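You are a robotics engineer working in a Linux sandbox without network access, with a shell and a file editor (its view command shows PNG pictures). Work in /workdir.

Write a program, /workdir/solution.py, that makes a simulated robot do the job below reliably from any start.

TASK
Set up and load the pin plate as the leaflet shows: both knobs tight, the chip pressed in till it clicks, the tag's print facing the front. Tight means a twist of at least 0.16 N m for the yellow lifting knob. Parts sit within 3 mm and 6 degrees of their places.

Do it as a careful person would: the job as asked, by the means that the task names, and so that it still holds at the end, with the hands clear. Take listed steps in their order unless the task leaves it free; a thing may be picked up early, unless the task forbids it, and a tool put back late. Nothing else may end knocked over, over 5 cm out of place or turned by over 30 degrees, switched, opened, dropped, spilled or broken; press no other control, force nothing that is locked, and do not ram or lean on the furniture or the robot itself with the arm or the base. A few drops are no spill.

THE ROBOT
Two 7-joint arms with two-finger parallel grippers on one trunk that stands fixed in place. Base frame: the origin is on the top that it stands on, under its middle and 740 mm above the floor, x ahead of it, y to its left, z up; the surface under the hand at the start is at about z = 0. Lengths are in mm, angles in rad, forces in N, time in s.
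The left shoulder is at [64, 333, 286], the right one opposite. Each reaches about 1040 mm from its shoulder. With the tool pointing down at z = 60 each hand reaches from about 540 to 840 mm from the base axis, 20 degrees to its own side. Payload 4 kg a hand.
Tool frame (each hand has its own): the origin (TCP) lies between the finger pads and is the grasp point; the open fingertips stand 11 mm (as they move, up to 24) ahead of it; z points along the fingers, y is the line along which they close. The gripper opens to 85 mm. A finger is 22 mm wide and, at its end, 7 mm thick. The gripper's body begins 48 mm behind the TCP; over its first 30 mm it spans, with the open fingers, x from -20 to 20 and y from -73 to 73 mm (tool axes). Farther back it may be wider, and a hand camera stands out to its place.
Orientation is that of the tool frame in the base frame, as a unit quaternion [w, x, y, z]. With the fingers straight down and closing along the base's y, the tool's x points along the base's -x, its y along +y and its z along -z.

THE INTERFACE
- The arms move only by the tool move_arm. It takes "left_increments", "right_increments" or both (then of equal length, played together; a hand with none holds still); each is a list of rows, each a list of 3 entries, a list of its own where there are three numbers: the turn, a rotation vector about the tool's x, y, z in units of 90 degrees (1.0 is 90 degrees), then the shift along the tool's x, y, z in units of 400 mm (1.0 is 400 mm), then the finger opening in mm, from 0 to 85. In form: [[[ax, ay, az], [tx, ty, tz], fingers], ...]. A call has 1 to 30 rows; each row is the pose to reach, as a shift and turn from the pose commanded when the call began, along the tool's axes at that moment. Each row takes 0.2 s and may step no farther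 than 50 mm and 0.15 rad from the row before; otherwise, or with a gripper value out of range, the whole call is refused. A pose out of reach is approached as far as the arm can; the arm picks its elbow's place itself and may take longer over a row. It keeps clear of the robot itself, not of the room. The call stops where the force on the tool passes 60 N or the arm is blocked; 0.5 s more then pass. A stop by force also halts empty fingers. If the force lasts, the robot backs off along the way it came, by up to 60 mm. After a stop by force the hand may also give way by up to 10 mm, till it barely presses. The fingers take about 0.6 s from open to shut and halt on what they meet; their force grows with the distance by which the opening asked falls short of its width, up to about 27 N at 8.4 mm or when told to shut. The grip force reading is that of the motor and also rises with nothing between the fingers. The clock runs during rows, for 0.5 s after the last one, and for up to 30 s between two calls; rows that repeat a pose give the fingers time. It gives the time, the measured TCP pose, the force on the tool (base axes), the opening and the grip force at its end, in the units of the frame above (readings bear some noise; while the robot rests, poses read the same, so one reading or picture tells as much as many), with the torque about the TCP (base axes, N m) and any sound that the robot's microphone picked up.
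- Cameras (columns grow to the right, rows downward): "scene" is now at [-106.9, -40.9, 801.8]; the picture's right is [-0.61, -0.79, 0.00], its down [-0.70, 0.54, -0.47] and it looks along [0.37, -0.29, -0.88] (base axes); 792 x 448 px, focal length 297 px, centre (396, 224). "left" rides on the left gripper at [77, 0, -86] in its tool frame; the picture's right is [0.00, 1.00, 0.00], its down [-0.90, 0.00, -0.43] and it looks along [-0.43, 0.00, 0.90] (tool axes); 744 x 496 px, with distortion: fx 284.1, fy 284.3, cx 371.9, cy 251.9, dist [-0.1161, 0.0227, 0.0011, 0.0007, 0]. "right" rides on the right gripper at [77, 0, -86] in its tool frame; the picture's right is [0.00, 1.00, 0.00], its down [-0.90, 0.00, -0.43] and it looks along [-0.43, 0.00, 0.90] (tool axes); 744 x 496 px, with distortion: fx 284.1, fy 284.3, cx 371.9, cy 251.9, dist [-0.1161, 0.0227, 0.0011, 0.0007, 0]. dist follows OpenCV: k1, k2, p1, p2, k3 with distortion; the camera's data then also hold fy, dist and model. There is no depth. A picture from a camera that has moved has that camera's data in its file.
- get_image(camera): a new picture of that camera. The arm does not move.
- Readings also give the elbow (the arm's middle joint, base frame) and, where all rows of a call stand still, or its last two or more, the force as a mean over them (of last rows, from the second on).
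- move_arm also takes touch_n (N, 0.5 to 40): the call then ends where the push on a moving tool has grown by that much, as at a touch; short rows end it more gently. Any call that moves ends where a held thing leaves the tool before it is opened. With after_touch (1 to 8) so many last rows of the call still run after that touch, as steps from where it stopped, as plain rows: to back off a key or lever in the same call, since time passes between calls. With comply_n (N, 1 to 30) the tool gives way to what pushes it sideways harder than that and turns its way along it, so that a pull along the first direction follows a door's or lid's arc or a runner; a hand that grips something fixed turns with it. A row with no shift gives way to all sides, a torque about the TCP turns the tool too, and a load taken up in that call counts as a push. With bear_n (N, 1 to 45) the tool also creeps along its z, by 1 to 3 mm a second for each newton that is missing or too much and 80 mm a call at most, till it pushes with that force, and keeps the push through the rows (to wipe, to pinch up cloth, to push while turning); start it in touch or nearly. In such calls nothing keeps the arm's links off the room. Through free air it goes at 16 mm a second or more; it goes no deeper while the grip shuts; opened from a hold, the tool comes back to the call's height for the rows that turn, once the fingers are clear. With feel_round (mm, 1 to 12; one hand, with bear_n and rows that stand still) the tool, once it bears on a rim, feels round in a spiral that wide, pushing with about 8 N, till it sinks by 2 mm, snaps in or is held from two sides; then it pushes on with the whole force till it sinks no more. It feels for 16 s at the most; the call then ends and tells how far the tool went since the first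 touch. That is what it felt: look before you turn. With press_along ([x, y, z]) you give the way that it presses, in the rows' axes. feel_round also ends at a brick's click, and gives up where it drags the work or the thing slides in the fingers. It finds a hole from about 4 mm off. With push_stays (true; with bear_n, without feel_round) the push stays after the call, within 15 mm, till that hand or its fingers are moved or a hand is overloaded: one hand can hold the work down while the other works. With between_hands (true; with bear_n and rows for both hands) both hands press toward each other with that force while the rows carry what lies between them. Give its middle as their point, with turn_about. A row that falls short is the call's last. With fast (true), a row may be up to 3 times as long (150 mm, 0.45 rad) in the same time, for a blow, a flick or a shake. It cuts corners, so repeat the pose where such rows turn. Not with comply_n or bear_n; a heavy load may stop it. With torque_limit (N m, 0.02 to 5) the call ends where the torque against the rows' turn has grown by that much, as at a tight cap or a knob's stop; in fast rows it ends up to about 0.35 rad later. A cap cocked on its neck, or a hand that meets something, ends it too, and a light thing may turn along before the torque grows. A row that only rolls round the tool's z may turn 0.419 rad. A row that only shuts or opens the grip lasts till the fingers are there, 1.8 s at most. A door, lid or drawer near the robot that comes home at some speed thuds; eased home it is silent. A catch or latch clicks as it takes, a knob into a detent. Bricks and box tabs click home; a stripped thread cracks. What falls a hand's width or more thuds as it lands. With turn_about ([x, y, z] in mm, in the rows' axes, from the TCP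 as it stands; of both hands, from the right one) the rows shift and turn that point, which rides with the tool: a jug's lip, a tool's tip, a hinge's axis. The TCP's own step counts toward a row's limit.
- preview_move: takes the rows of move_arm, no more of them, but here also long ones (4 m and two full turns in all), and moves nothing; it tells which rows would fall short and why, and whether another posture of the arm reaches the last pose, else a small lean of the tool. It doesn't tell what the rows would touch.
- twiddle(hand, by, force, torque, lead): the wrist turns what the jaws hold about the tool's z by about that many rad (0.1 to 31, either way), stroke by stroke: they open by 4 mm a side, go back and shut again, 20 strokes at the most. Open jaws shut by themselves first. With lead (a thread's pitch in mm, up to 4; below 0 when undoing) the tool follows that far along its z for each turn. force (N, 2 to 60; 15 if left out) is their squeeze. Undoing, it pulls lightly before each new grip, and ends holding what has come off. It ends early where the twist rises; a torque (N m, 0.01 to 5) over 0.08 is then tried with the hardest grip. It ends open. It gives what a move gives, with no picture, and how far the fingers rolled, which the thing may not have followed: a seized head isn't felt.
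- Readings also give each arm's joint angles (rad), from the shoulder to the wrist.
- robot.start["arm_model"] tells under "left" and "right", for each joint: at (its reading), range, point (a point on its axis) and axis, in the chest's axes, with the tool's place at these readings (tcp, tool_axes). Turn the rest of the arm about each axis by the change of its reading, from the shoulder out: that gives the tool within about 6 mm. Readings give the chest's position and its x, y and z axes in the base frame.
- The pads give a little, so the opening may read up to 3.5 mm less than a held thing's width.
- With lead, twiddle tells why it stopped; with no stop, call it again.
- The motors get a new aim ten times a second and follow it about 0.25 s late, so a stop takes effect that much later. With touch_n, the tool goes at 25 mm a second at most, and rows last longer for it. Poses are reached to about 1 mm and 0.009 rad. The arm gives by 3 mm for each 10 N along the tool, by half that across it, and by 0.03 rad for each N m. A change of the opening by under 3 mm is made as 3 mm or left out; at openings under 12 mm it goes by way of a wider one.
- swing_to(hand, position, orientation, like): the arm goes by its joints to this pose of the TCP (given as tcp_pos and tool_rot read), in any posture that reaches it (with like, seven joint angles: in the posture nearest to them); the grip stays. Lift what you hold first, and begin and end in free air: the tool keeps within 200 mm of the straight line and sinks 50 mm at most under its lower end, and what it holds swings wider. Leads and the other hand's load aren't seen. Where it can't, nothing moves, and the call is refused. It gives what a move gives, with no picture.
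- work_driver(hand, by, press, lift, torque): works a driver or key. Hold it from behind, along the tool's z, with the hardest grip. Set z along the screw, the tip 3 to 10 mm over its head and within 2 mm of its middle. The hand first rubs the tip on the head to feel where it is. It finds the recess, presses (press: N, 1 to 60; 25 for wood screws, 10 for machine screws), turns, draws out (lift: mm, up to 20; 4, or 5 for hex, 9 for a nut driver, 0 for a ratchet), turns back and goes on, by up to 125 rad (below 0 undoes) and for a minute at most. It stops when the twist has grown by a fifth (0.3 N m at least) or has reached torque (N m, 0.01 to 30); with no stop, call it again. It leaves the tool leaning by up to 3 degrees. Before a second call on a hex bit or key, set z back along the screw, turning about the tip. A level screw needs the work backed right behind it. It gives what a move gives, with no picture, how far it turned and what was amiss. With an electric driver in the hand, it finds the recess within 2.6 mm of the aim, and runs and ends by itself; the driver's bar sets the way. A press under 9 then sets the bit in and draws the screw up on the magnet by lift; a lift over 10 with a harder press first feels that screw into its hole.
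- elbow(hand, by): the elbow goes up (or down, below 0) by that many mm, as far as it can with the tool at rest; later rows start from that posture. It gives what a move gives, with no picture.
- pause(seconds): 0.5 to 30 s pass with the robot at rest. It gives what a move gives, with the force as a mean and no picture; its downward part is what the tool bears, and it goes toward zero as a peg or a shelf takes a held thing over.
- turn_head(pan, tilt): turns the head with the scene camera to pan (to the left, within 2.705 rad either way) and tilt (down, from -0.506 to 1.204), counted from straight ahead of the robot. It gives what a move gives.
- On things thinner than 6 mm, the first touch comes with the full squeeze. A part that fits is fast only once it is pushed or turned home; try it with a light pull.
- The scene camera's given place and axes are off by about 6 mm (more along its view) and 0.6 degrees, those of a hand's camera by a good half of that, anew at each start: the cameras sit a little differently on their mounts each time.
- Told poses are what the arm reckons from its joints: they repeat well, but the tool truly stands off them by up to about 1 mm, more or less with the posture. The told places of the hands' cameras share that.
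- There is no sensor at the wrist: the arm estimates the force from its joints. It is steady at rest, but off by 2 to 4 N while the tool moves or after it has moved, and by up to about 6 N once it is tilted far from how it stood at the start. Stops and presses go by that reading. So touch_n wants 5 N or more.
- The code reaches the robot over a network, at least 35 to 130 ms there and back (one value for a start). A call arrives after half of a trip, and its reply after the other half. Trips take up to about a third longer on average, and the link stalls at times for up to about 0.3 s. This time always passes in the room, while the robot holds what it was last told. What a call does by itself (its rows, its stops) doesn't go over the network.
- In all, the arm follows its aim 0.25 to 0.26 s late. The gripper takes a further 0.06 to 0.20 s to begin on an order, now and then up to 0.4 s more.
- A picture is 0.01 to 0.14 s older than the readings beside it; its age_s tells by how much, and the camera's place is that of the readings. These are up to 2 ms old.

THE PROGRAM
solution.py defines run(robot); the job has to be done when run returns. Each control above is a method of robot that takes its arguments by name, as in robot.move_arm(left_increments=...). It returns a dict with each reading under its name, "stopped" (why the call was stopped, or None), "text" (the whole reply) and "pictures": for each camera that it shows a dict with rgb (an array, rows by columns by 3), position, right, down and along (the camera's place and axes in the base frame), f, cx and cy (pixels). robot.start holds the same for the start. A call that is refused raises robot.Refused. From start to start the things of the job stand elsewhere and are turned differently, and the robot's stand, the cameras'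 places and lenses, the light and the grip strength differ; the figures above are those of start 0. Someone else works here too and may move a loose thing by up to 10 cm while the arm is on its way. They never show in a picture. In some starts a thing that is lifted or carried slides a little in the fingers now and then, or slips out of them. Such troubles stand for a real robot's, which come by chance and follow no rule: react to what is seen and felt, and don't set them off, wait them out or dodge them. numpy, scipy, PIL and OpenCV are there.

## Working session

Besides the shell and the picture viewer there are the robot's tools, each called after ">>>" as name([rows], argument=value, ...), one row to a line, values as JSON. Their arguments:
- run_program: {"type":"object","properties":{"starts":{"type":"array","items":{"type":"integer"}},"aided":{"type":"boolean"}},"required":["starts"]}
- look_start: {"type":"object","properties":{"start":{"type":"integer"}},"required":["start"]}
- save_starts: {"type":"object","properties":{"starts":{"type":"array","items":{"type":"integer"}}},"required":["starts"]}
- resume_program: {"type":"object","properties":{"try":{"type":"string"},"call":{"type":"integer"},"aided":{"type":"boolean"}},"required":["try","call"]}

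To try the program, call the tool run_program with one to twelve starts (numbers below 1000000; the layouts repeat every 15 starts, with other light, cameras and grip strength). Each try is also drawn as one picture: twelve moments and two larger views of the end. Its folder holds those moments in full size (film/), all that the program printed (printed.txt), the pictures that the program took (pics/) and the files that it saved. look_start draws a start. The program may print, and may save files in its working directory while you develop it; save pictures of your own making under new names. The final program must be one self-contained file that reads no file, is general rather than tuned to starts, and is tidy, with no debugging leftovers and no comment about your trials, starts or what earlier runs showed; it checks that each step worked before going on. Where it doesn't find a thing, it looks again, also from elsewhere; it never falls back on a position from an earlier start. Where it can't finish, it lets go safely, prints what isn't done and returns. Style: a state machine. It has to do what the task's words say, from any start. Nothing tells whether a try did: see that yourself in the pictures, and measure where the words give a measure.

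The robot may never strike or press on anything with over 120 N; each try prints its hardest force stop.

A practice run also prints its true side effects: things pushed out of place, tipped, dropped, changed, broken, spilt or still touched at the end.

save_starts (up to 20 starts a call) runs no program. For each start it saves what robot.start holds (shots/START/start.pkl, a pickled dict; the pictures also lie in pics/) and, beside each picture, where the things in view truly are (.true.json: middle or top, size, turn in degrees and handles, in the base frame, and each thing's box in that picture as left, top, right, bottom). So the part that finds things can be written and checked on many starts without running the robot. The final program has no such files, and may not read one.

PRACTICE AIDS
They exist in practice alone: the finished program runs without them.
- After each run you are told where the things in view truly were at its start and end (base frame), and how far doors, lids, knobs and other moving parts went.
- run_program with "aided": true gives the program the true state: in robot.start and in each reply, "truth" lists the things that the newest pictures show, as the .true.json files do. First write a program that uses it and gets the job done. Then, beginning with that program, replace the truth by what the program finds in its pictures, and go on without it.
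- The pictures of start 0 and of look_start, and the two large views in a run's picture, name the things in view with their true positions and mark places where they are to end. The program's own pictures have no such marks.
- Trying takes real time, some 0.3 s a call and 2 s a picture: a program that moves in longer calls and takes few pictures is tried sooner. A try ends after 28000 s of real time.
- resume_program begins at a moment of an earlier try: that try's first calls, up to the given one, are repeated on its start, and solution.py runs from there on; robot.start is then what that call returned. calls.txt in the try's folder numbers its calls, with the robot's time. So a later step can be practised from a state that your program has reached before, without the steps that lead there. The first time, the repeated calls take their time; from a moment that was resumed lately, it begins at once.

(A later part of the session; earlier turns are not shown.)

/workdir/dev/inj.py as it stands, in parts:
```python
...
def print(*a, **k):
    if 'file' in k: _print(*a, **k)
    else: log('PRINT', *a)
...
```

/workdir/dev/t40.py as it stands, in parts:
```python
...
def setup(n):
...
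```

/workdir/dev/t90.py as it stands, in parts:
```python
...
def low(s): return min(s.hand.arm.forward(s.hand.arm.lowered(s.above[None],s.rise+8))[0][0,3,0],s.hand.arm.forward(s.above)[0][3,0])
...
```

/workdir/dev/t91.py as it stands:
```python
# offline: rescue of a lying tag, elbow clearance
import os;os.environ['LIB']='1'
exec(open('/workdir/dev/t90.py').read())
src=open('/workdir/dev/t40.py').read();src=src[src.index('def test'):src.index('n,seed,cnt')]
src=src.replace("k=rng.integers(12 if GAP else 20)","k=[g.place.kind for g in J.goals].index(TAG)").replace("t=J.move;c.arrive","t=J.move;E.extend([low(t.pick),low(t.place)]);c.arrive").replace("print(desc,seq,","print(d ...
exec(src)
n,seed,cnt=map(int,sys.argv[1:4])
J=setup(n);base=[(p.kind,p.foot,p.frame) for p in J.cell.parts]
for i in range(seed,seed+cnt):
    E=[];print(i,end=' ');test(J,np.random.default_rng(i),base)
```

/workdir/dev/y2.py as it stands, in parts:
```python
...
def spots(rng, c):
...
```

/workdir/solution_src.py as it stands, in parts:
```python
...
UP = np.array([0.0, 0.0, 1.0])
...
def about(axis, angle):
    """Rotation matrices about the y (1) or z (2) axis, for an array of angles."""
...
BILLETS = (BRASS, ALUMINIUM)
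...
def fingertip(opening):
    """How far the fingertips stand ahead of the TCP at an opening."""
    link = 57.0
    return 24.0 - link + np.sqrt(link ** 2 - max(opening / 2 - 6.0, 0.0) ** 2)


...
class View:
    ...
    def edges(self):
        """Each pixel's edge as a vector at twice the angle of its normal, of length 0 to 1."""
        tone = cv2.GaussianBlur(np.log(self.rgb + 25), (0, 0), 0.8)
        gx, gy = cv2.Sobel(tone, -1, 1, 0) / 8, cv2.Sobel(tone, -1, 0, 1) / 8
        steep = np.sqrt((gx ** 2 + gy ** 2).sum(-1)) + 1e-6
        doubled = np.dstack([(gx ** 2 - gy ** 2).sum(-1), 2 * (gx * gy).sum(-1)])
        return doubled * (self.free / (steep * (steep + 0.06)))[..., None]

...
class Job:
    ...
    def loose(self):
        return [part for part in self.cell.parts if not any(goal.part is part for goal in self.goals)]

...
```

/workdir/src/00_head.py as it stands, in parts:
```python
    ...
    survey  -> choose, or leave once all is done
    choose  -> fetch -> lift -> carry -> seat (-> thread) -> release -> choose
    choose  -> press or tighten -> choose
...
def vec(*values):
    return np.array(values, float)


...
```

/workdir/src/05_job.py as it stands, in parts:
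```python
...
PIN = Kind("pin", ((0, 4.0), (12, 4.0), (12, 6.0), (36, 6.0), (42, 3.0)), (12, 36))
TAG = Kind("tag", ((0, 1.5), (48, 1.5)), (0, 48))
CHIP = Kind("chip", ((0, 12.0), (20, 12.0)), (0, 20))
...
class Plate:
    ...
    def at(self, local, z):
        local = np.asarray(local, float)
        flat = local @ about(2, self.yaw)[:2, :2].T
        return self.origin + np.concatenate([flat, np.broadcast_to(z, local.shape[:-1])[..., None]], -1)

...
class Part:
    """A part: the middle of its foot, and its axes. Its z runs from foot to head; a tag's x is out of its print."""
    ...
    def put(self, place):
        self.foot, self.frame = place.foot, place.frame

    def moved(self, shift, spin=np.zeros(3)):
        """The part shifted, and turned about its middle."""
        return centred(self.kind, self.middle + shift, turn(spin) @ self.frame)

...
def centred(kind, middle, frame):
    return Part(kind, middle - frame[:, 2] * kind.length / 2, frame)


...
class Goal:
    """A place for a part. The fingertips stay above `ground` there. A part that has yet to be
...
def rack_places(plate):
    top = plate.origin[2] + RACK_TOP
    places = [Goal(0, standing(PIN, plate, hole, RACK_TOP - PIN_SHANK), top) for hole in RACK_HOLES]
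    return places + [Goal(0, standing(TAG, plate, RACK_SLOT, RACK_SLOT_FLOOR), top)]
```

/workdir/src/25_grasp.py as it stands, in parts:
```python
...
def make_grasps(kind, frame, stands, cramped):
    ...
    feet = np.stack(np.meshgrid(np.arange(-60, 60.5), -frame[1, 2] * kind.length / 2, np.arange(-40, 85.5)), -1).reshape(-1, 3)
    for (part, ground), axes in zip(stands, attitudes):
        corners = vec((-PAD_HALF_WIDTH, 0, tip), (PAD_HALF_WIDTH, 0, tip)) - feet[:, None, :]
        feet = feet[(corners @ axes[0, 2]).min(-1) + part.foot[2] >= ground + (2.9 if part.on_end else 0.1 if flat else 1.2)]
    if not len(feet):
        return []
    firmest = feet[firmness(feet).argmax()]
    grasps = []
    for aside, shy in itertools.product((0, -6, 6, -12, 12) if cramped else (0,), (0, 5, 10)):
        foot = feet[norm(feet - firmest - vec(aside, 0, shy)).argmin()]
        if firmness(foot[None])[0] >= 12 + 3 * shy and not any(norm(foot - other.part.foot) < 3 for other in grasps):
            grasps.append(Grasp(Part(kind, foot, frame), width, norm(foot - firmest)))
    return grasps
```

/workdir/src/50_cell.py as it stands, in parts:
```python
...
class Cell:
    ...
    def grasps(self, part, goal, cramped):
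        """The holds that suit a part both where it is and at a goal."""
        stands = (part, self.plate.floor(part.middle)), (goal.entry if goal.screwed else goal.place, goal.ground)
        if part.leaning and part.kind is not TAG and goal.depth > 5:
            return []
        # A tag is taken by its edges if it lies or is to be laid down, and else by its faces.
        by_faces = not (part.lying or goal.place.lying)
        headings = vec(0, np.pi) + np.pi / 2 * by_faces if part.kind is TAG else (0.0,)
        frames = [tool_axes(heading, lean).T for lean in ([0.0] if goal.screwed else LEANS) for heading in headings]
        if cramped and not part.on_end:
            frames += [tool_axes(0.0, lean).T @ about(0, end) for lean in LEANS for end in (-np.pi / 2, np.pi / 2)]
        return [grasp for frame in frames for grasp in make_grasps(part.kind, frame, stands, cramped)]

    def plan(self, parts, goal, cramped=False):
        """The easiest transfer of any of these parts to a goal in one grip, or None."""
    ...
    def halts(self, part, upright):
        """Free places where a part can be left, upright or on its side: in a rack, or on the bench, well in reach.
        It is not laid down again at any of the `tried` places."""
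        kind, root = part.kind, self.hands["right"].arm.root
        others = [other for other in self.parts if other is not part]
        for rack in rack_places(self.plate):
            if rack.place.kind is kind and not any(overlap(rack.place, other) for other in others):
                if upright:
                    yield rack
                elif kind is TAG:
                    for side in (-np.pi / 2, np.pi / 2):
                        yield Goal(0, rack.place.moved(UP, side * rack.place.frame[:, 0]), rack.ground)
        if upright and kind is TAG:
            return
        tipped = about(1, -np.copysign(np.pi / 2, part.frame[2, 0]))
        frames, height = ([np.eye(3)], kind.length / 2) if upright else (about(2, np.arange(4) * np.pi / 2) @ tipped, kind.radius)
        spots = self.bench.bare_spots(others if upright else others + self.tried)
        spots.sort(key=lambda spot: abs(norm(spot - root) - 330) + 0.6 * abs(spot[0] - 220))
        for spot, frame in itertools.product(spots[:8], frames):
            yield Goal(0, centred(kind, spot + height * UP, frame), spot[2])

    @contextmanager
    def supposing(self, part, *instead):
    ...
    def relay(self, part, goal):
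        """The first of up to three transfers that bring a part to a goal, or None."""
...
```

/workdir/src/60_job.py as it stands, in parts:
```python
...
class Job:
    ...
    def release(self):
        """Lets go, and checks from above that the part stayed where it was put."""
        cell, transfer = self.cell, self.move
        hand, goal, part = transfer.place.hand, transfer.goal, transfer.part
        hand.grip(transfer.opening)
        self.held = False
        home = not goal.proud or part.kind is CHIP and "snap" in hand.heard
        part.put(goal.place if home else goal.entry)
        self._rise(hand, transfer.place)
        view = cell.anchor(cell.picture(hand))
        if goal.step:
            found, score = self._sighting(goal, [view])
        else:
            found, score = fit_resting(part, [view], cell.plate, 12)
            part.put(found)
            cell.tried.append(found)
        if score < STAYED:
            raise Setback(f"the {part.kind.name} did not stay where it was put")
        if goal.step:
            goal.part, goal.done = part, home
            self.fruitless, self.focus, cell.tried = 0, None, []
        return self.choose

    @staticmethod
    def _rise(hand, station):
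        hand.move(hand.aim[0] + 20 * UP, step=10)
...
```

```bash
cd /workdir && python3 - <<'E'
L=open('runs/042_start45/log.txt').read().split('\n')
idx=[i for i,l in enumerate(L) if l.startswith('FETCH')]
for k in (2,5,6,10):
    i=idx[k]
    for l in L[i:i+16]:
        if l.startswith(('RECOVER','LIFT')): break
        if 'swing' not in l: print(l[:230])
    print()
E
```

```text
FETCH tag [ 137.7 -539.9   44.1]U->[ 356.  -422.     1.6] RELAY lying right c4.8 open62 pick(l56 h179) place(l-34 h90) foot[13. -0. 18.]
    118 t283 move_ r 2  pos [ 133.3 -694.2  334. ] F [0.  0.5 0. ] T [ 0.06 -0.17  0.06] op 61.9 gf 0.1 q   
    120 t289 picture 39 right truth [('green order tag', [137.0, -540.0, 44.0], 180, -90.0)]
  sighted [ 138.13 -540.22   44.09] moved [ 0.41 -0.32  0.  ] score 0.51 [('green order tag', [137.0, -540.0, 44.0], 180, -90.0)]
    121 t291 move_ r 2  pos [ 159.8 -540.5   92.4] F [-0.5  1.5  0.7] T [-0.14 -0.05  0.37] op 61.9 gf 0.1 q   
    122 t291 picture 40 right truth [('green order tag', [137.0, -540.0, 44.0], 180, -90.0)]
  sighted [ 138.02 -540.15   44.09] moved [-0.11  0.07  0.  ] score 0.54 [('green order tag', [137.0, -540.0, 44.0], 180, -90.0)]
    123 t291 move_ r 1  pos [ 159.8 -540.4   92.5] F [-0.6  1.7  1.2] T [-0.12 -0.09  0.39] op 61.9 gf 0.1 q   
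    124 t293 move_ r 7 {'touch_n': 10} pos [ 160.3 -540.4   67.1] F [ 0.2 -0.8 -0.1] T [-0.02  0.14  0.07] op 61.9 gf 0.0 q [ 0.09  1.18  0.98  1.99 -0.24  1.12 -2.1 ]  
    125 t295 move_ r 2  pos [ 160.3 -540.4   67.2] F [ 0.1 -0.9  0. ] T [-0.01  0.13  0.08] op 49.6 gf 41.3 q   

FETCH tag [ 133.5 -511.7   31.1]U->[ 356.  -434.     1.6] RELAY lying right c5.7 open62 pick(l-56 h-0) place(l34 h-90) foot[-13.  -0.  18.]
    241 t549 move_ r 2  pos [ 133.5 -694.   333.6] F [ 0.2 -0.4  0.2] T [ 0.23 -0.14  0.15] op 62.4 gf 0.1 q   
    243 t552 picture 71 right truth [('green order tag', [132.0, -512.0, 31.0], 180, -90.0)]
  sighted [ 134.03 -511.58   31.09] moved [0.56 0.09 0.  ] score 0.67 [('green order tag', [132.0, -512.0, 31.0], 180, -90.0)]
    244 t553 move_ r 2  pos [ 156.4 -512.2   79.6] F [-0.2 -1.   1.5] T [ 0.26 -0.28  0.01] op 62.4 gf 0.0 q   
    245 t553 picture 72 right truth [('green order tag', [132.0, -512.0, 31.0], 180, -90.0)]
  sighted [ 133.43 -511.17   31.09] moved [-0.6   0.41  0.  ] score 0.76 [('green order tag', [132.0, -512.0, 31.0], 180, -90.0)]
    246 t554 move_ r 1  pos [ 155.8 -509.9   80.3] F [ 0.   0.7 -0.6] T [ 0.05 -0.03  0.23] op 62.4 gf 0.0 q   
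    247 t556 move_ r 7 {'touch_n': 10} pos [ 155.9 -509.5   53.7] F [-1.7  0.4  0.1] T [ 0.07 -0.25  0.25] op 62.4 gf 0.0 q [-0.43  0.94  0.01  2.05  0.46  1.12  0.09]  
    248 t557 move_ r 2  pos [ 156.2 -509.5   54.1] F [-0.7  1.4  0.9] T [-0.02 -0.1   0.33] op 0.0 gf 33.3 q  stopped in row 2 (right hand): the held thing left the tool; the commanded pose is now the measured one 
PRINT fetch: the jaws do not hold the tag as they should

FETCH tag [ 131.4 -514.7   35.9]U->[ 356.  -434.     1.6] RELAY lying right c7.8 open62 pick(l40 h-180) place(l-45 h90) foot[14. -0. 16.]
    282 t654 move_ r 2  pos [ 133.2 -694.1  333.8] F [ 0.4 -1.5 -0.7] T [ 0.33 -0.12  0.11] op 62.4 gf 0.0 q   
    284 t659 picture 86 right truth [('green order tag', [130.0, -515.0, 36.0], 169, -89.0)]
  sighted [ 131.69 -514.9    35.94] moved [ 0.32 -0.15  0.  ] score 0.45 [('green order tag', [130.0, -515.0, 36.0], 169, -89.0)]
    285 t660 move_ r 2  pos [ 150.6 -519.3   95.1] F [-0.6 -0.7 -0.7] T [ 0.26 -0.02  0.04] op 61.9 gf 0.1 q   
    286 t660 picture 87 right truth [('green order tag', [130.0, -515.0, 36.0], 169, -89.0)]
  sighted [ 131.58 -514.98   35.94] moved [-0.11 -0.08  0.  ] score 0.44 [('green order tag', [130.0, -515.0, 36.0], 169, -89.0)]
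    287 t661 move_ r 1  pos [ 150.9 -519.4   95.5] F [-0.7 -0.6 -0.8] T [ 0.26 -0.02  0.07] op 62.4 gf 0.1 q   
    288 t664 move_ r 9 {'touch_n': 10} pos [ 151.3 -519.7   62.4] F [ 0.8 -0.6  1.3] T [ 0.15 -0.2   0.06] op 61.9 gf 0.1 q [-0.11  0.9   0.81  2.13 -0.2   0.94 -2.01]  
    289 t665 move_ r 2  pos [ 153.6 -520.7   63. ] F [1.6 0.2 0.3] T [ 0.15 -0.09  0.01] op 0.0 gf 31.5 q  stopped in row 2 (right hand): the held thing left the tool; the commanded pose is now the measured one 
PRINT fetch: the jaws do not hold the tag as they should

FETCH tag [ 133.5 -511.8   31.1]U->[ 356.  -434.     1.6] RELAY lying right c14.0 open62 pick(l45 h180) place(l-45 h90) foot[14. -0. 16.]
    443 t1062 move_ r 2  pos [ 133.4 -694.5  333.8] F [-0.7 -1.6 -0.9] T [ 0.26 -0.26 -0.04] op 62.4 gf 0.0 q   
    445 t1068 picture 146 right truth [('green order tag', [132.0, -512.0, 31.0], 180, -90.0)]
  sighted [ 132.98 -512.17   31.09] moved [-0.52 -0.41  0.  ] score 0.46 [('green order tag', [132.0, -512.0, 31.0], 180, -90.0)]
    446 t1068 move_ r 2  pos [ 154.1 -512.6   81.1] F [-1.5 -0.2  2.1] T [ 0.09 -0.49  0.04] op 62.4 gf 0.1 q   
    447 t1068 picture 147 right truth [('green order tag', [132.0, -512.0, 31.0], 180, -90.0)]
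  sighted [ 133.89 -512.26   31.09] moved [ 0.91 -0.09  0.  ] score 0.47 [('green order tag', [132.0, -512.0, 31.0], 180, -90.0)]
    448 t1069 move_ r 1  pos [ 155.2 -512.1   81. ] F [-1.  -0.7  1.6] T [ 0.05 -0.45 -0.05] op 62.4 gf 0.0 q   
    449 t1071 move_ r 7 {'touch_n': 10} pos [ 154.9 -512.1   56.5] F [-0.3  0.7  0.7] T [-0.02 -0.22  0.25] op 62.4 gf 0.0 q [ 0.16  1.09  1.05  2.17 -0.4   0.96 -1.96]  
    450 t1073 move_ r 2  pos [ 155.7 -512.    56.3] F [0.9 0.4 0. ] T [ 0.02 -0.24  0.04] op 0.0 gf 15.2 q  stopped in row 2 (right hand): the held thing left the tool; the commanded pose is now the measured one 
PRINT fetch: the jaws do not hold the tag as they should
```

```bash
cd /workdir && cat src/05_job.py | sed -n 1,175p; grep -n "def read_tag" -A28 src/44_parts.py;  grep -n "def lettering" -A22 src/44_parts.py
```

```text
# ------------------------------------------------- the job, from the leaflet

@dataclass(frozen=True)
class Kind:
    """A kind of part. Its profile lists (height, radius) from foot to head; the tag's radius
    is half its thickness. The fingers take it between the two heights of `body`."""
    name: str
    profile: tuple
    body: tuple

    @property
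    def radius(self):
        return max(radius for _, radius in self.profile)

    @property
    def length(self):
        return self.profile[-1][0]


PIN = Kind("pin", ((0, 4.0), (12, 4.0), (12, 6.0), (36, 6.0), (42, 3.0)), (12, 36))
TAG = Kind("tag", ((0, 1.5), (48, 1.5)), (0, 48))
CHIP = Kind("chip", ((0, 12.0), (20, 12.0)), (0, 20))
KNOB = Kind("knob", ((0, 8.0), (8, 8.0), (8, 14.6), (30, 14.6)), (8, 30))
BRASS = Kind("brass billet", ((0, 16.0), (60, 16.0)), (0, 60))
ALUMINIUM = Kind("aluminium billet", ((0, 22.0), (60, 22.0)), (0, 60))
BILLETS = (BRASS, ALUMINIUM)
KINDS = (*BILLETS, KNOB, CHIP, TAG, PIN)

PIN_SHANK = 12.0
TAG_WIDTH = 50.0
# The 3 mm allowed, less the doubt in measuring it.
BILLET_LEEWAY = 2.2

WORK_AREA = vec(-150, -960), vec(430, 200)

# The plate's frame has its origin under the plate's middle and x toward the word FRONT.
PLATE_HALF, PLATE_TOP = vec(95, 160), 20.0
RACK_HALF, RACK_TOP = vec(75, 34), 16.0
RACKS = (vec(30, -260), vec(30, 260))
RACK_HOLES = [rack + vec(x, y) for rack in RACKS for x in (-16, 20, 56) for y in (-18, 18)]
RACK_SLOT, RACK_SLOT_FLOOR = vec(-30, -260), 3.0
HOLE_RADIUS = 4.2
STUDS, STUD_TOP = (vec(0, -130), vec(0, 130)), 28.0
POCKET, POCKET_FLOOR = vec(66, 128), 12.5
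SLOT, SLOT_FLOOR = vec(-68, -122), 7.0
# What is fixed, as blocks (middle, half size, top): the plate and the racks, each with its lugs and bolts, and the studs.
BLOCKS = [((0, 0), *block) for block in ((PLATE_HALF, PLATE_TOP), ((12, 182), 6), ((4, 176), 9))]
BLOCKS += [(rack, *block) for rack in RACKS for block in ((RACK_HALF, RACK_TOP), ((12, 55), 4), ((5, 51), 6))]
BLOCKS += [(stud, (4, 4), STUD_TOP) for stud in STUDS]
NESTS = ((vec(-46, 52), BRASS), (vec(-46, -52), ALUMINIUM), (vec(46, 52), ALUMINIUM), (vec(46, -52), BRASS))


def nest_holes(middle, billet):
    """The three holes whose pins hold this kind of billet."""
    first = np.pi if billet is BRASS else 0.0
    reach = billet.radius + PIN.radius + 0.7
    return [middle + reach * level(first + k * 2 * np.pi / 3)[:2] for k in range(3)]


PLATE_HOLES = np.array([(*hole, PLATE_TOP) for middle, _ in NESTS for kind in BILLETS for hole in nest_holes(middle, kind)])


@dataclass
class Plate:
    """Where the plate is, with the racks that are bolted down beside it."""
    origin: np.ndarray
    yaw: float

    def at(self, local, z):
        local = np.asarray(local, float)
        flat = local @ about(2, self.yaw)[:2, :2].T
        return self.origin + np.concatenate([flat, np.broadcast_to(z, local.shape[:-1])[..., None]], -1)

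    def local(self, point):
        return (np.asarray(point)[..., :2] - self.origin[:2]) @ about(2, self.yaw)[:2, :2]

    def floor(self, point):
        """The height of whatever fixed surface is under a point."""
        local = self.local(point)
        z = np.where((np.abs(local) < PLATE_HALF).all(-1), PLATE_TOP, 0.0)
        for rack in RACKS:
            z = np.where((np.abs(local - rack) < RACK_HALF).all(-1), RACK_TOP, z)
        return z + self.origin[2]

    def hides(self, points, eye):
        """Whether the bench, a rack or the plate is in the way from each point to `eye`."""
        hidden = np.zeros(points.shape[:-1], bool)
        for top in self.origin[2] + vec(0, RACK_TOP, PLATE_TOP):
            below = points[..., 2] < top - 2
            sight = eye - points[below]
            hidden[below] |= self.floor(eye - sight * (eye[2] - top) / sight[:, 2:]) >= top
        return hidden


@dataclass(eq=False)
class Part:
    """A part: the middle of its foot, and its axes. Its z runs from foot to head; a tag's x is out of its print."""
    kind: Kind
    foot: np.ndarray
    frame: np.ndarray = field(default_factory=lambda: np.eye(3))

    @property
    def axis(self):
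        return self.frame[:, 2]

    @property
    def middle(self):
        return self.foot + self.axis * self.kind.length / 2

    @property
    def head(self):
        return self.foot + self.axis * self.kind.length

    @property
    def upright(self):
        return self.axis[2] > 0.9

    @property
    def on_end(self):
        return abs(self.axis[2]) > 0.9

    @property
    def lying(self):
        return abs(self.frame[2, 0]) > 0.7 if self.kind is TAG else not self.on_end

    @property
    def tilt(self):
        """How far it is from standing or lying squarely."""
        return np.arccos(min(np.abs(self.frame[2]).max(), 1))

    @property
    def leaning(self):
        return self.tilt > 0.06

    @property
    def span(self):
        """The heights of its lowest and its highest point."""
        x, y, z = np.abs(self.frame[2])
        across = x * TAG.radius + y * TAG_WIDTH / 2 if self.kind is TAG else np.hypot(x, y) * self.kind.radius
        return self.middle[2] + vec(-1, 1) * (across + z * self.kind.length / 2)

    def put(self, place):
        self.foot, self.frame = place.foot, place.frame

    def moved(self, shift, spin=np.zeros(3)):
        """The part shifted, and turned about its middle."""
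        return centred(self.kind, self.middle + shift, turn(spin) @ self.frame)

    def contains(self, points, margin=0.0):
        x, y, z = np.moveaxis((points - self.foot) @ self.frame, -1, 0)
        radius = np.interp(z, *zip(*self.kind.profile)) + margin
        within = (np.abs(x) < radius) & (np.abs(y) < TAG_WIDTH / 2 + margin) if self.kind is TAG else np.hypot(x, y) < radius
        return within & (z > -margin) & (z < self.kind.length + margin)

    def balls(self):
        """Balls (x, y, z, radius) that cover it."""
        kind = self.kind
        across, radius = ((-20, -10, 0, 10, 20), 7.0) if kind is TAG else ((0,), 1.15 * kind.radius)
        heights = np.linspace(0.55 * radius, kind.length - 0.55 * radius, int(kind.length / radius) + 1)
        return np.array([(*(self.foot + self.frame @ vec(0, y, z)), radius) for y in across for z in heights])

    def block(self, obstacles):
        kind = self.kind
        if kind is TAG:
            obstacles.box(self.middle, (2, TAG_WIDTH / 2, kind.length / 2), self.frame)
        elif self.on_end and not self.leaning:
            obstacles.post(self.middle, kind.radius, self.middle[2] + kind.length / 2)
        else:
            obstacles.box(self.middle, (kind.radius, kind.radius, kind.length / 2), self.frame)


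def centred(kind, middle, frame):
    return Part(kind, middle - frame[:, 2] * kind.length / 2, frame)


242:def read_tag(tag, views, plate):
243-    """The tag with its frame set by its print, as far as the views show that."""
244-    turns = [about(2, a) @ about(0, b) for a in (0, np.pi) for b in np.arange(4) * np.pi / 2]
245-    variants = [tag.moved(np.zeros(3), tag.frame @ turn_of(t)) for t in turns]
246-    scores = [lettering(variant, views, plate) for variant in variants]
247-    if max(scores) > LEGIBLE:
248-        return variants[np.argmax(scores)]
249-    return variants[4] if tag.frame[2, 0] > 0.8 else tag
250-
251-
225:def lettering(tag, views, plate):
226-    """How well (up to 1) the tag's front matches its two lines of white print, in the view that matches best."""
227-    y, z = np.meshgrid(np.arange(-20, 20.5), np.arange(4, 44.5))
228-    points = tag.foot + np.stack([np.full_like(y, TAG.radius), y, z], -1) @ tag.frame.T
229-    printed = (np.abs(z - 37) < 4.5) & (np.abs(y) < 19) | (np.abs(z - 25) < 4.5) & (np.abs(y) < 12)
230-    matches = [0.0]
231-    for view in views:
232-        tints, shown = view.sample(points, view.tints)
233-        shown &= ~plate.hides(points, view.origin)
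234-        white, green = gaussian_filter(tints[..., 0] + tints[..., 2], 1.5), COLOURS[TAG](*np.moveaxis(tints, -1, 0))
235-        if unit(view.origin - tag.middle) @ tag.frame[:, 0] < 0.2 or shown.mean() < 0.65:
236-            continue
237-        if green[shown & ~printed].mean() > 0.6 and white[shown & printed].mean() > white[shown & ~printed].mean() + 0.1:
238-            matches.append(np.corrcoef(white[shown], gaussian_filter(1.0 * printed, 1.5)[shown])[0, 1])
239-    return max(matches)
240-
241-
242-def read_tag(tag, views, plate):
243-    """The tag with its frame set by its print, as far as the views show that."""
244-    turns = [about(2, a) @ about(0, b) for a in (0, np.pi) for b in np.arange(4) * np.pi / 2]
245-    variants = [tag.moved(np.zeros(3), tag.frame @ turn_of(t)) for t in turns]
246-    scores = [lettering(variant, views, plate) for variant in variants]
247-    if max(scores) > LEGIBLE:
```

```bash
cd /workdir && sed -n 175,270p src/05_job.py; grep -n "def fit_resting" -A24 src/44_parts.py; grep -n "def resting" -A10 src/44_parts.py
```

```text
@dataclass(eq=False)
class Goal:
    """A place for a part. The fingertips stay above `ground` there. A part that has yet to be
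    pressed or screwed home stands `proud` of its place. Step 0 is only a halt on the way.
    The hand aims off the place by `trim`."""
    step: int
    place: Part
    ground: float
    proud: float = 0.0
    trim: np.ndarray = field(default_factory=lambda: np.zeros(3))
    part: Part = None
    done: bool = False

    @property
    def entry(self):
        return self.place.moved(self.proud * UP)

    @property
    def depth(self):
        return self.ground - self.place.span[0]

    @property
    def screwed(self):
        return self.place.kind is KNOB and self.step > 0

    def met_by(self, part):
        """Whether a part that is at this goal sits as it should. Only a billet has room to be off the middle."""
        astray = part.kind in BILLETS and norm(part.middle - self.place.middle) > BILLET_LEEWAY
        return not astray and not part.leaning and norm(turn_of(part.frame.T @ self.place.frame)) < 0.5

    def allow_for(self, part):
        """Trims the aim after a part has ended up amiss: back toward the middle
        or, if it has caught on a rim, the way that it leans from there."""
        self.trim += (2.5 * part.axis if part.leaning else 0.6 * (self.place.middle - part.middle)) * (1, 1, 0)


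def standing(kind, plate, local, z):
    return Part(kind, plate.at(local, z), about(2, plate.yaw))


def leaflet_goals(plate):
    top, pin_foot = plate.origin[2] + PLATE_TOP, PLATE_TOP - PIN_SHANK
    goals = [Goal(1, standing(PIN, plate, hole, pin_foot), top) for nest in NESTS for hole in nest_holes(*nest)]
    goals += [Goal(2, standing(TAG, plate, SLOT, SLOT_FLOOR), top)]
    goals += [Goal(2, standing(CHIP, plate, POCKET, POCKET_FLOOR), top, 6.0)]
    goals += [Goal(2, standing(KNOB, plate, stud, PLATE_TOP), top + 8, STUD_TOP - PLATE_TOP) for stud in STUDS]
    goals += [Goal(3, standing(kind, plate, middle, PLATE_TOP), top - PIN_SHANK + PIN.length) for middle, kind in NESTS]
    return goals


def rack_places(plate):
    top = plate.origin[2] + RACK_TOP
    places = [Goal(0, standing(PIN, plate, hole, RACK_TOP - PIN_SHANK), top) for hole in RACK_HOLES]
    return places + [Goal(0, standing(TAG, plate, RACK_SLOT, RACK_SLOT_FLOOR), top)]


98:def fit_resting(part, views, plate, reach, passes=2):
99-    """Fits a part that may slide and turn on the top that it rests on."""
100-    round_from_above = part.kind is not TAG and part.on_end and not part.leaning
101-    return fit(part, views, plate, reach * np.eye(3)[:2], UP * (0.0 if round_from_above else 0.13), passes)
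102-
103-
104-def fit_free(part, views, plate, spreads=(6, 6, 4, 3, 2, 1.5, 1, 0.5)):
105-    """Fits a part that may be askew in any way, by random motions of these sizes in turn."""
106-    kind, random = part.kind, np.random.default_rng(0)
107-    for spread in spreads:
108-        motions = random.normal(0, spread, (1000, 6)) * random.uniform(0, 1, (1000, 1)) * np.repeat((1, 2 / kind.length), 3)
109-        scores = agreement(part, views, plate, motions)
110-        part = part.moved(*motions[scores.argmax()].reshape(2, 3))
111-    if kind is TAG:
112-        return part, scores.max()
113-    x, y, z = -part.axis if len(kind.profile) == 2 and part.axis[2] < 0 else part.axis
114-    tilt = np.arctan2(np.hypot(x, y), z)
115-    square = np.round(tilt / (np.pi / 2)) * np.pi / 2
116-    frame = about(2, np.arctan2(y, x)) @ about(1, square if abs(tilt - square) < 4 / kind.length else tilt)
117-    return centred(kind, part.middle, frame), scores.max()
118-
119-
120-def above_floor(part, plate):
121-    return part.middle[2] > plate.floor(part.middle) + part.kind.radius - 2.5
122-
134:def resting(kind, lying):
135-    """The ways that a part can rest on a flat top: the height of its middle, and its frames."""
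136-    ends = (0.0, np.pi) if len(kind.profile) > 2 else (0.0,)
137-    headings = np.arange(0, np.pi, np.pi / 12) if lying or kind is TAG else (0.0,)
138-    frames = [about(2, heading) @ about(1, end - lying * np.pi / 2) for heading in headings for end in ends]
139-    return kind.radius if lying else kind.length / 2, frames
140-
141-
142-def share(views, plate, points, colour, doubt=0.0):
143-    """Of the views that show each point, and `doubt` more, the share in which it has a colour."""
144-    votes, count = 0.0, doubt
```

```bash
cd /workdir && python3 - <<'E'
def sub(f,a,b):
    s=open(f).read();assert s.count(a)==1,(f,a,s.count(a));open(f,'w').write(s.replace(a,b))
sub('src/05_job.py','''    The hand aims off the place by `trim`."""''','''    The hand aims off the place by `trim`, and may let go up to `drop` above it."""''')
sub('src/05_job.py','''    proud: float = 0.0
''','''    proud: float = 0.0
    drop: float = 0.0
''')
sub('src/05_job.py','''self.place.moved(self.proud * UP)''','''self.place.moved((self.proud + self.drop) * UP)''')
sub('src/50_cell.py','''(goal.entry if goal.screwed else goal.place, goal.ground)''','''(goal.place if part.kind is CHIP else goal.entry, goal.ground)''')
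sub('src/50_cell.py','''        for spot, frame in itertools.product(spots[:8], frames):
            yield Goal(0, centred(kind, spot + height * UP, frame), spot[2])
''','''        for spot, frame in itertools.product(spots[:8], frames):
            # For a firm hold, the fingertips reach past a tag's thin edges.
            yield Goal(0, centred(kind, spot + height * UP, frame), spot[2], drop=5.0 * (kind is TAG))
''')
E
grep -n "Goal(" src/*.py | cut -c1-170
cat > dev/t92.py <<'E'
# offline: a tag that stands wrongly (upside down, on its side) in the slot or elsewhere
import os;os.environ['LIB']='1'
exec(open('/workdir/dev/t90.py').read())
J=setup(int(sys.argv[1]));c=J.cell;base=[(p.kind,p.foot,p.frame) for p in c.parts]
for where in ('slot','rack','plate','bench'):
  for name,R in (('upside',about(0,np.pi)),('upside-back',about(1,np.pi)),('side',about(0,np.pi/2))):
    c.parts=[Part(k,f.copy(),m.copy()) for k,f,m in base]
    for g in J.goals:
        g.part=None;g.done=False
        if g.step==1:
            p=next(p for p in J.loose() if p.kind is PIN);p.put(g.place);g.part=p;g.done=True
    g=next(g for g in J.goals if g.place.kind is TAG);p=next(p for p in c.parts if p.kind is TAG)
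    m={'slot':g.place.middle,'rack':rack_places(c.plate)[-1].place.middle,'plate':c.plate.at((-60,-140),44),'bench':c.plate.at((-55,-275),24)}[where]
    if where=='bench': m=c.plate.at((-70,-290),24)
    p.put(centred(TAG,m+UP*(name=='side'),about(2,c.plate.yaw)@R));J.stuck=[];c.drags=[];c.tried=[];seq=[];E=[];t0=time.process_time()
    for _ in range(5):
        c.holds={};t=(p.upright and c.plan([p],g)) or c.plan([p],g) or c.relay(p,g)
        if not t: seq.append('NONE');break
        E+=[low(t.pick),low(t.place)]
        seq.append('%s c%.1f w%.0f shy%.0f foot%s'%('goal' if t.goal.step else 'up' if t.goal.place.upright else 'flat' if t.goal.place.lying else 'side',t.cost,t.grasp.width,t.grasp.shy,t.grasp.part.foot.round()[[0,2]]))
        p.put(t.goal.place)
        if t.goal.step: break
        c.tried.append(t.goal.place)
    print(where,name,seq,'elbow %.0f'%min(E+[999]),'%.0fs'%(time.process_time()-t0),flush=True)
E
export OPENBLAS_NUM_THREADS=1; timeout 500 python3 dev/t92.py 0 > /tmp/a.txt 2>&1 & sleep 2; timeout 500 python3 dev/t91.py 0 0 24 > /tmp/n.txt 2>&1; wait; cat /tmp/a.txt; cut -c62-170 /tmp/n.txt
```

```text
src/05_job.py:219:    goals = [Goal(1, standing(PIN, plate, hole, pin_foot), top) for nest in NESTS for hole in nest_holes(*nest)]
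src/05_job.py:220:    goals += [Goal(2, standing(TAG, plate, SLOT, SLOT_FLOOR), top)]
src/05_job.py:221:    goals += [Goal(2, standing(CHIP, plate, POCKET, POCKET_FLOOR), top, 6.0)]
src/05_job.py:222:    goals += [Goal(2, standing(KNOB, plate, stud, PLATE_TOP), top + 8, STUD_TOP - PLATE_TOP) for stud in STUDS]
src/05_job.py:223:    goals += [Goal(3, standing(kind, plate, middle, PLATE_TOP), top - PIN_SHANK + PIN.length) for middle, kind in NESTS]
src/05_job.py:229:    places = [Goal(0, standing(PIN, plate, hole, RACK_TOP - PIN_SHANK), top) for hole in RACK_HOLES]
src/05_job.py:230:    return places + [Goal(0, standing(TAG, plate, RACK_SLOT, RACK_SLOT_FLOOR), top)]
src/50_cell.py:277:                        yield Goal(0, rack.place.moved(UP, side * rack.place.frame[:, 0]), rack.ground)
src/50_cell.py:286:            yield Goal(0, centred(kind, spot + height * UP, frame), spot[2], drop=5.0 * (kind is TAG))
slot upside ['NONE'] elbow 999 7s
slot upside-back ['NONE'] elbow 999 8s
slot side ['flat c7.6 w48 shy4 foot[ 4. 23.]', 'up c3.4 w50 shy0 foot[26. 44.]', 'goal c1.6 w3 shy0 foot[14. 40.]'] elbow 78 9s
rack upside ['flat c5.4 w50 shy5 foot[16. 15.]', 'up c3.4 w50 shy0 foot[26. 44.]', 'goal c1.6 w3 shy0 foot[14. 40.]'] elbow -101 5s
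rack upside-back ['flat c5.4 w50 shy5 foot[16. 15.]', 'goal c6.7 w50 shy0 foot[20. 50.]'] elbow -164 4s
rack side ['flat c4.9 w48 shy4 foot[ 4. 23.]', 'up c3.4 w50 shy0 foot[26. 44.]', 'goal c1.6 w3 shy0 foot[14. 40.]'] elbow 78 10s
plate upside ['flat c5.5 w50 shy5 foot[16. 15.]', 'up c3.4 w50 shy0 foot[26. 44.]', 'goal c1.6 w3 shy0 foot[14. 40.]'] elbow -101 5s
plate upside-back ['flat c5.5 w50 shy5 foot[16. 15.]', 'goal c6.7 w50 shy0 foot[20. 50.]'] elbow -164 4s
plate side ['flat c4.6 w48 shy0 foot[ 6. 17.]', 'up c3.4 w50 shy0 foot[26. 44.]', 'goal c1.6 w3 shy0 foot[14. 40.]'] elbow 78 15s
bench upside ['flat c5.3 w50 shy5 foot[16. 15.]', 'up c3.4 w50 shy0 foot[26. 44.]', 'goal c1.6 w3 shy0 foot[14. 40.]'] elbow -101 5s
bench upside-back ['flat c5.3 w50 shy5 foot[16. 15.]', 'goal c6.7 w50 shy0 foot[20. 50.]'] elbow -164 4s
bench side ['flat c4.5 w48 shy0 foot[ 6. 17.]', 'up c3.4 w50 shy0 foot[26. 44.]', 'goal c1.6 w3 shy0 foot[14. 40.]'] elbow 78 13s
ide 2.6', 'up 3.3', 'goal 1.8'] elbow -58 7s
 3.5', 'goal 1.8'] elbow 88 2s
e 3.0', 'goal 7.9'] elbow -165 17s
ide 3.1', 'goal 7.8'] elbow -165 5s
de 4.2', 'goal 7.2'] elbow -165 5s
e 4.1', 'goal 8.1'] elbow -165 5s
oal 7.4'] elbow -164 0s
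al 7.0'] elbow -164 1s
 3.7', 'goal 1.8'] elbow 88 2s
oal 6.9'] elbow -164 0s
goal 7.1'] elbow -164 1s
side 3.2', 'up 3.3', 'goal 1.8'] elbow -58 7s
ide 2.0', 'up 3.4', 'goal 1.8'] elbow 76 20s
oal 8.7'] elbow -164 1s
ide 3.2', 'up 3.3', 'goal 1.8'] elbow 88 7s
up 3.2', 'goal 2.1'] elbow 84 2s
ide 4.7', 'up 4.4', 'goal 1.8'] elbow 78 26s
p 4.8', 'goal 2.3'] elbow -112 3s
up 4.5', 'goal 1.8'] elbow -30 2s
7.2', 'goal 1.8'] elbow 88 2s
ide 2.3', 'up 3.3', 'goal 1.8'] elbow -58 7s
up 3.7', 'goal 1.8'] elbow 88 2s
p 3.6', 'goal 2.1'] elbow -93 2s
p 2.9', 'goal 1.8'] elbow 88 2s
```

```bash
cd /workdir && python3 - <<'E'
def sub(f,a,b):
    s=open(f).read();assert s.count(a)==1,(f,a,s.count(a));open(f,'w').write(s.replace(a,b))
sub('src/25_grasp.py','''itertools.product((0, -6, 6, -12, 12) if cramped else (0,), (0, 5, 10)):''','''itertools.product((0, -6, 6, -12, 12) if cramped else (0,), (0,) if flat else (0, 5, 10)):''')
sub('src/50_cell.py','''        # A tag is taken by its edges if''','''        # A tag that lies on its print does not show which way is up: it is first stood in the rack and read.
        if part.kind is TAG and part.frame[2, 0] < -0.7 and goal.step:
            return []
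        # A tag is taken by its edges if''')
sub('src/60_job.py','''            self.fruitless, self.focus, cell.tried = 0, None, []
        return self.choose
''','''            self.fruitless, self.focus, cell.tried = 0, None, []
        elif part.kind is TAG and part.upright:
            return self.survey
        return self.choose
''')
sub('src/00_head.py','''(-> thread) -> release -> choose''','''(-> thread) -> release -> choose or survey''')
sub('dev/t92.py',"""t.grasp.shy,t.grasp.part.foot.round()[[0,2]]))""","""t.grasp.shy,overlap_of(t.grasp)))""")
sub('dev/t92.py',"""J=setup(""","""def overlap_of(g):
    if g.width<10: return ''
    n=g.part.frame[:,0]*np.sign(g.part.frame[2,0]);return ' ov%.1f'%(((vec((-11,0,fingertip(g.width)),(11,0,fingertip(g.width)))-g.part.foot)@n).max()+1.5)
J=setup(""")
sub('dev/t91.py',"""exec(src)""","""src=src.replace("fr=about(2,rng.uniform(0,7))@about(1,np.pi*rng.integers(2)*(kind not in BILLETS)-lying*np.pi/2)","fr=about(2,rng.uniform(0,7))@about(1,np.pi*rng.integers(2)-np.pi/2)").replace("seq.append(('' if","seq.append(('v' if fr[2,0]<0 and not seq else '')+('' if")
exec(src)""")
E
export OPENBLAS_NUM_THREADS=1; timeout 550 python3 dev/t92.py 0 > /tmp/a.txt 2>&1 & sleep 2; timeout 550 python3 dev/t91.py 0 0 24 > /tmp/n.txt 2>&1; wait; cat /tmp/a.txt; sed -E 's/^([0-9]+) .* ax-?0 /\1 /' /tmp/n.txt
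```

```text
slot upside ['NONE'] elbow 999 7s
slot upside-back ['NONE'] elbow 999 7s
slot side ['flat c7.6 w48 shy4 foot ov3.8', 'up c3.4 w50 shy0 foot ov2.7', 'goal c1.6 w3 shy0 foot'] elbow 78 8s
rack upside ['flat c3.1 w50 shy0 foot ov7.7', 'up c5.3 w50 shy0 foot ov2.7', 'goal c1.6 w3 shy0 foot'] elbow 88 6s
rack upside-back ['flat c4.7 w50 shy0 foot ov7.7', 'up c4.0 w50 shy0 foot ov2.7', 'goal c1.6 w3 shy0 foot'] elbow -70 7s
rack side ['flat c4.9 w48 shy4 foot ov3.8', 'up c3.4 w50 shy0 foot ov2.7', 'goal c1.6 w3 shy0 foot'] elbow 78 9s
plate upside ['flat c5.6 w50 shy0 foot ov7.7', 'up c3.3 w50 shy0 foot ov2.7', 'goal c1.6 w3 shy0 foot'] elbow 87 6s
plate upside-back ['flat c5.6 w50 shy0 foot ov7.7', 'up c3.8 w50 shy0 foot ov2.7', 'goal c1.6 w3 shy0 foot'] elbow -70 7s
plate side ['flat c4.6 w48 shy0 foot ov7.7', 'up c3.4 w50 shy0 foot ov2.7', 'goal c1.6 w3 shy0 foot'] elbow 78 12s
bench upside ['flat c3.1 w50 shy0 foot ov7.7', 'up c5.3 w50 shy0 foot ov2.7', 'goal c1.6 w3 shy0 foot'] elbow 88 6s
bench upside-back ['flat c4.7 w50 shy0 foot ov7.7', 'up c4.0 w50 shy0 foot ov2.7', 'goal c1.6 w3 shy0 foot'] elbow -70 7s
bench side ['flat c4.5 w48 shy0 foot ov7.7', 'up c3.4 w50 shy0 foot ov2.7', 'goal c1.6 w3 shy0 foot'] elbow 78 11s
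0 ['side 2.6', 'up 3.3', 'goal 1.8'] elbow -58 7s
1 ['up 3.5', 'goal 1.8'] elbow 88 2s
2 ['vside 3.0', 'up 3.4', 'goal 1.9'] elbow -68 16s
3 ['vside 2.6', 'up 3.3', 'goal 1.9'] elbow -68 6s
4 ['vside 4.3', 'up 3.8', 'goal 2.3'] elbow -109 7s
5 ['vside 3.2', 'up 3.6', 'goal 1.9'] elbow -102 5s
6 ['vup 3.7', 'goal 2.3'] elbow -112 3s
7 ['vup 3.7', 'goal 2.3'] elbow -70 2s
8 ['up 4.4', 'goal 2.1'] elbow 204 2s
9 ['vup 3.1', 'goal 1.9'] elbow -70 2s
10 ['vup 3.5', 'goal 1.9'] elbow -70 2s
11 ['side 2.7', 'up 3.3', 'goal 1.8'] elbow -58 6s
12 ['side 2.0', 'up 3.4', 'goal 1.8'] elbow 76 19s
13 ['vup 4.5', 'goal 2.3'] elbow -112 2s
14 ['side 3.2', 'up 3.3', 'goal 1.8'] elbow 88 7s
15 ['up 3.2', 'goal 2.1'] elbow 84 2s
16 ['side 4.7', 'up 4.4', 'goal 1.8'] elbow 78 26s
17 ['vup 4.8', 'goal 2.3'] elbow -112 3s
18 ['up 4.5', 'goal 1.8'] elbow -30 2s
19 ['up 7.2', 'goal 1.8'] elbow 88 2s
20 ['side 2.3', 'up 3.3', 'goal 1.8'] elbow -58 6s
21 ['up 3.7', 'goal 1.8'] elbow 88 2s
22 ['up 3.6', 'goal 2.1'] elbow -93 2s
23 ['up 2.9', 'goal 1.8'] elbow 88 2s
```

```bash
cd /workdir; ls; ls src dev | head -150; cat dev/build.sh; cat /tmp/opt.py; wc -l src/*.py
```

```text
dev
pics
runs
shots
solution.py
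solution_src.py
src
start0
dev:
ba.pkl
base.py
build.sh
cal.pkl
cal100.pkl
cam.py
drift.pkl
e1.py
e2.py
e3.py
e4.py
e5.py
elb.py
elb2.py
elb3.py
ev.sh
fake.py
inj.py
inj2.py
kin0.py
lg.sh
lib.py
mont.py
plib.py
pverify.py
res100.py
rlib.py
sh.py
slib.py
slide.py
sol_026.py
sol_033.py
sol_036.py
sol_039.py
src_bak27
src_bak30
src_bak34
src_bak36
src_bak39
swings.pkl
t1.py
t10.py
t11.py
t12.py
t13.py
t2.py
t20.py
t21.py
t22.py
t23.py
t24.py
t25.py
t26.py
t27.py
t28.py
t29.py
t3.py
t30.py
t31.py
t32.py
t33.py
t34.py
t35.py
t4.py
t40.py
t41.py
t42.py
t43.py
t44.py
t45.py
t46.py
t47.py
t48.py
t49.py
t5.py
t50.py
t51.py
t52.py
t53.py
t54.py
t55.py
t56.py
t57.py
t58.py
t59.py
t6.py
t60.py
t61.py
t62.py
t63.py
t64.py
t65.py
t7.py
t70.py
t71.py
t72.py
t73.py
t74.py
t75.py
t8.py
t80.py
t81.py
t82.py
t83.py
t84.py
t85.py
t86.py
t87.py
t88.py
t9.py
t90.py
t91.py
t92.py
tl.py
trace.py
truth.pkl
tw.py
v1.py
v2.py
v3.py
v4.py
verify.py
wall.py
x1.py
x2.py
x3.py
x4.py
x5.py
x6.py
x7.py
xlib.py
y1.py
y2.py
y3.py

src:
00_head.py
05_job.py
10_arm.py
20_plan.py
25_grasp.py
30_hand.py
40_view.py
42_plate.py
44_parts.py
46_bench.py
50_cell.py
60_job.py
#!/bin/sh
# usage: dev/build.sh [extra files...]  -> solution.py
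cd /workdir && cat src/*.py "$@" > solution.py && python3 -m py_compile solution.py && rm -rf __pycache__ && wc -l solution.py

RATES = {k: 1.0 for k in KINDS}
TIMES, MODES, FIRST, COUNT_FIRST = 2, ['lift', 'swing', 'swing'], (TAG,), 1
    78 src/00_head.py
   232 src/05_job.py
   159 src/10_arm.py
   135 src/20_plan.py
    55 src/25_grasp.py
   171 src/30_hand.py
    95 src/40_view.py
   101 src/42_plate.py
   251 src/44_parts.py
    65 src/46_bench.py
   370 src/50_cell.py
   415 src/60_job.py
  2127 total
```

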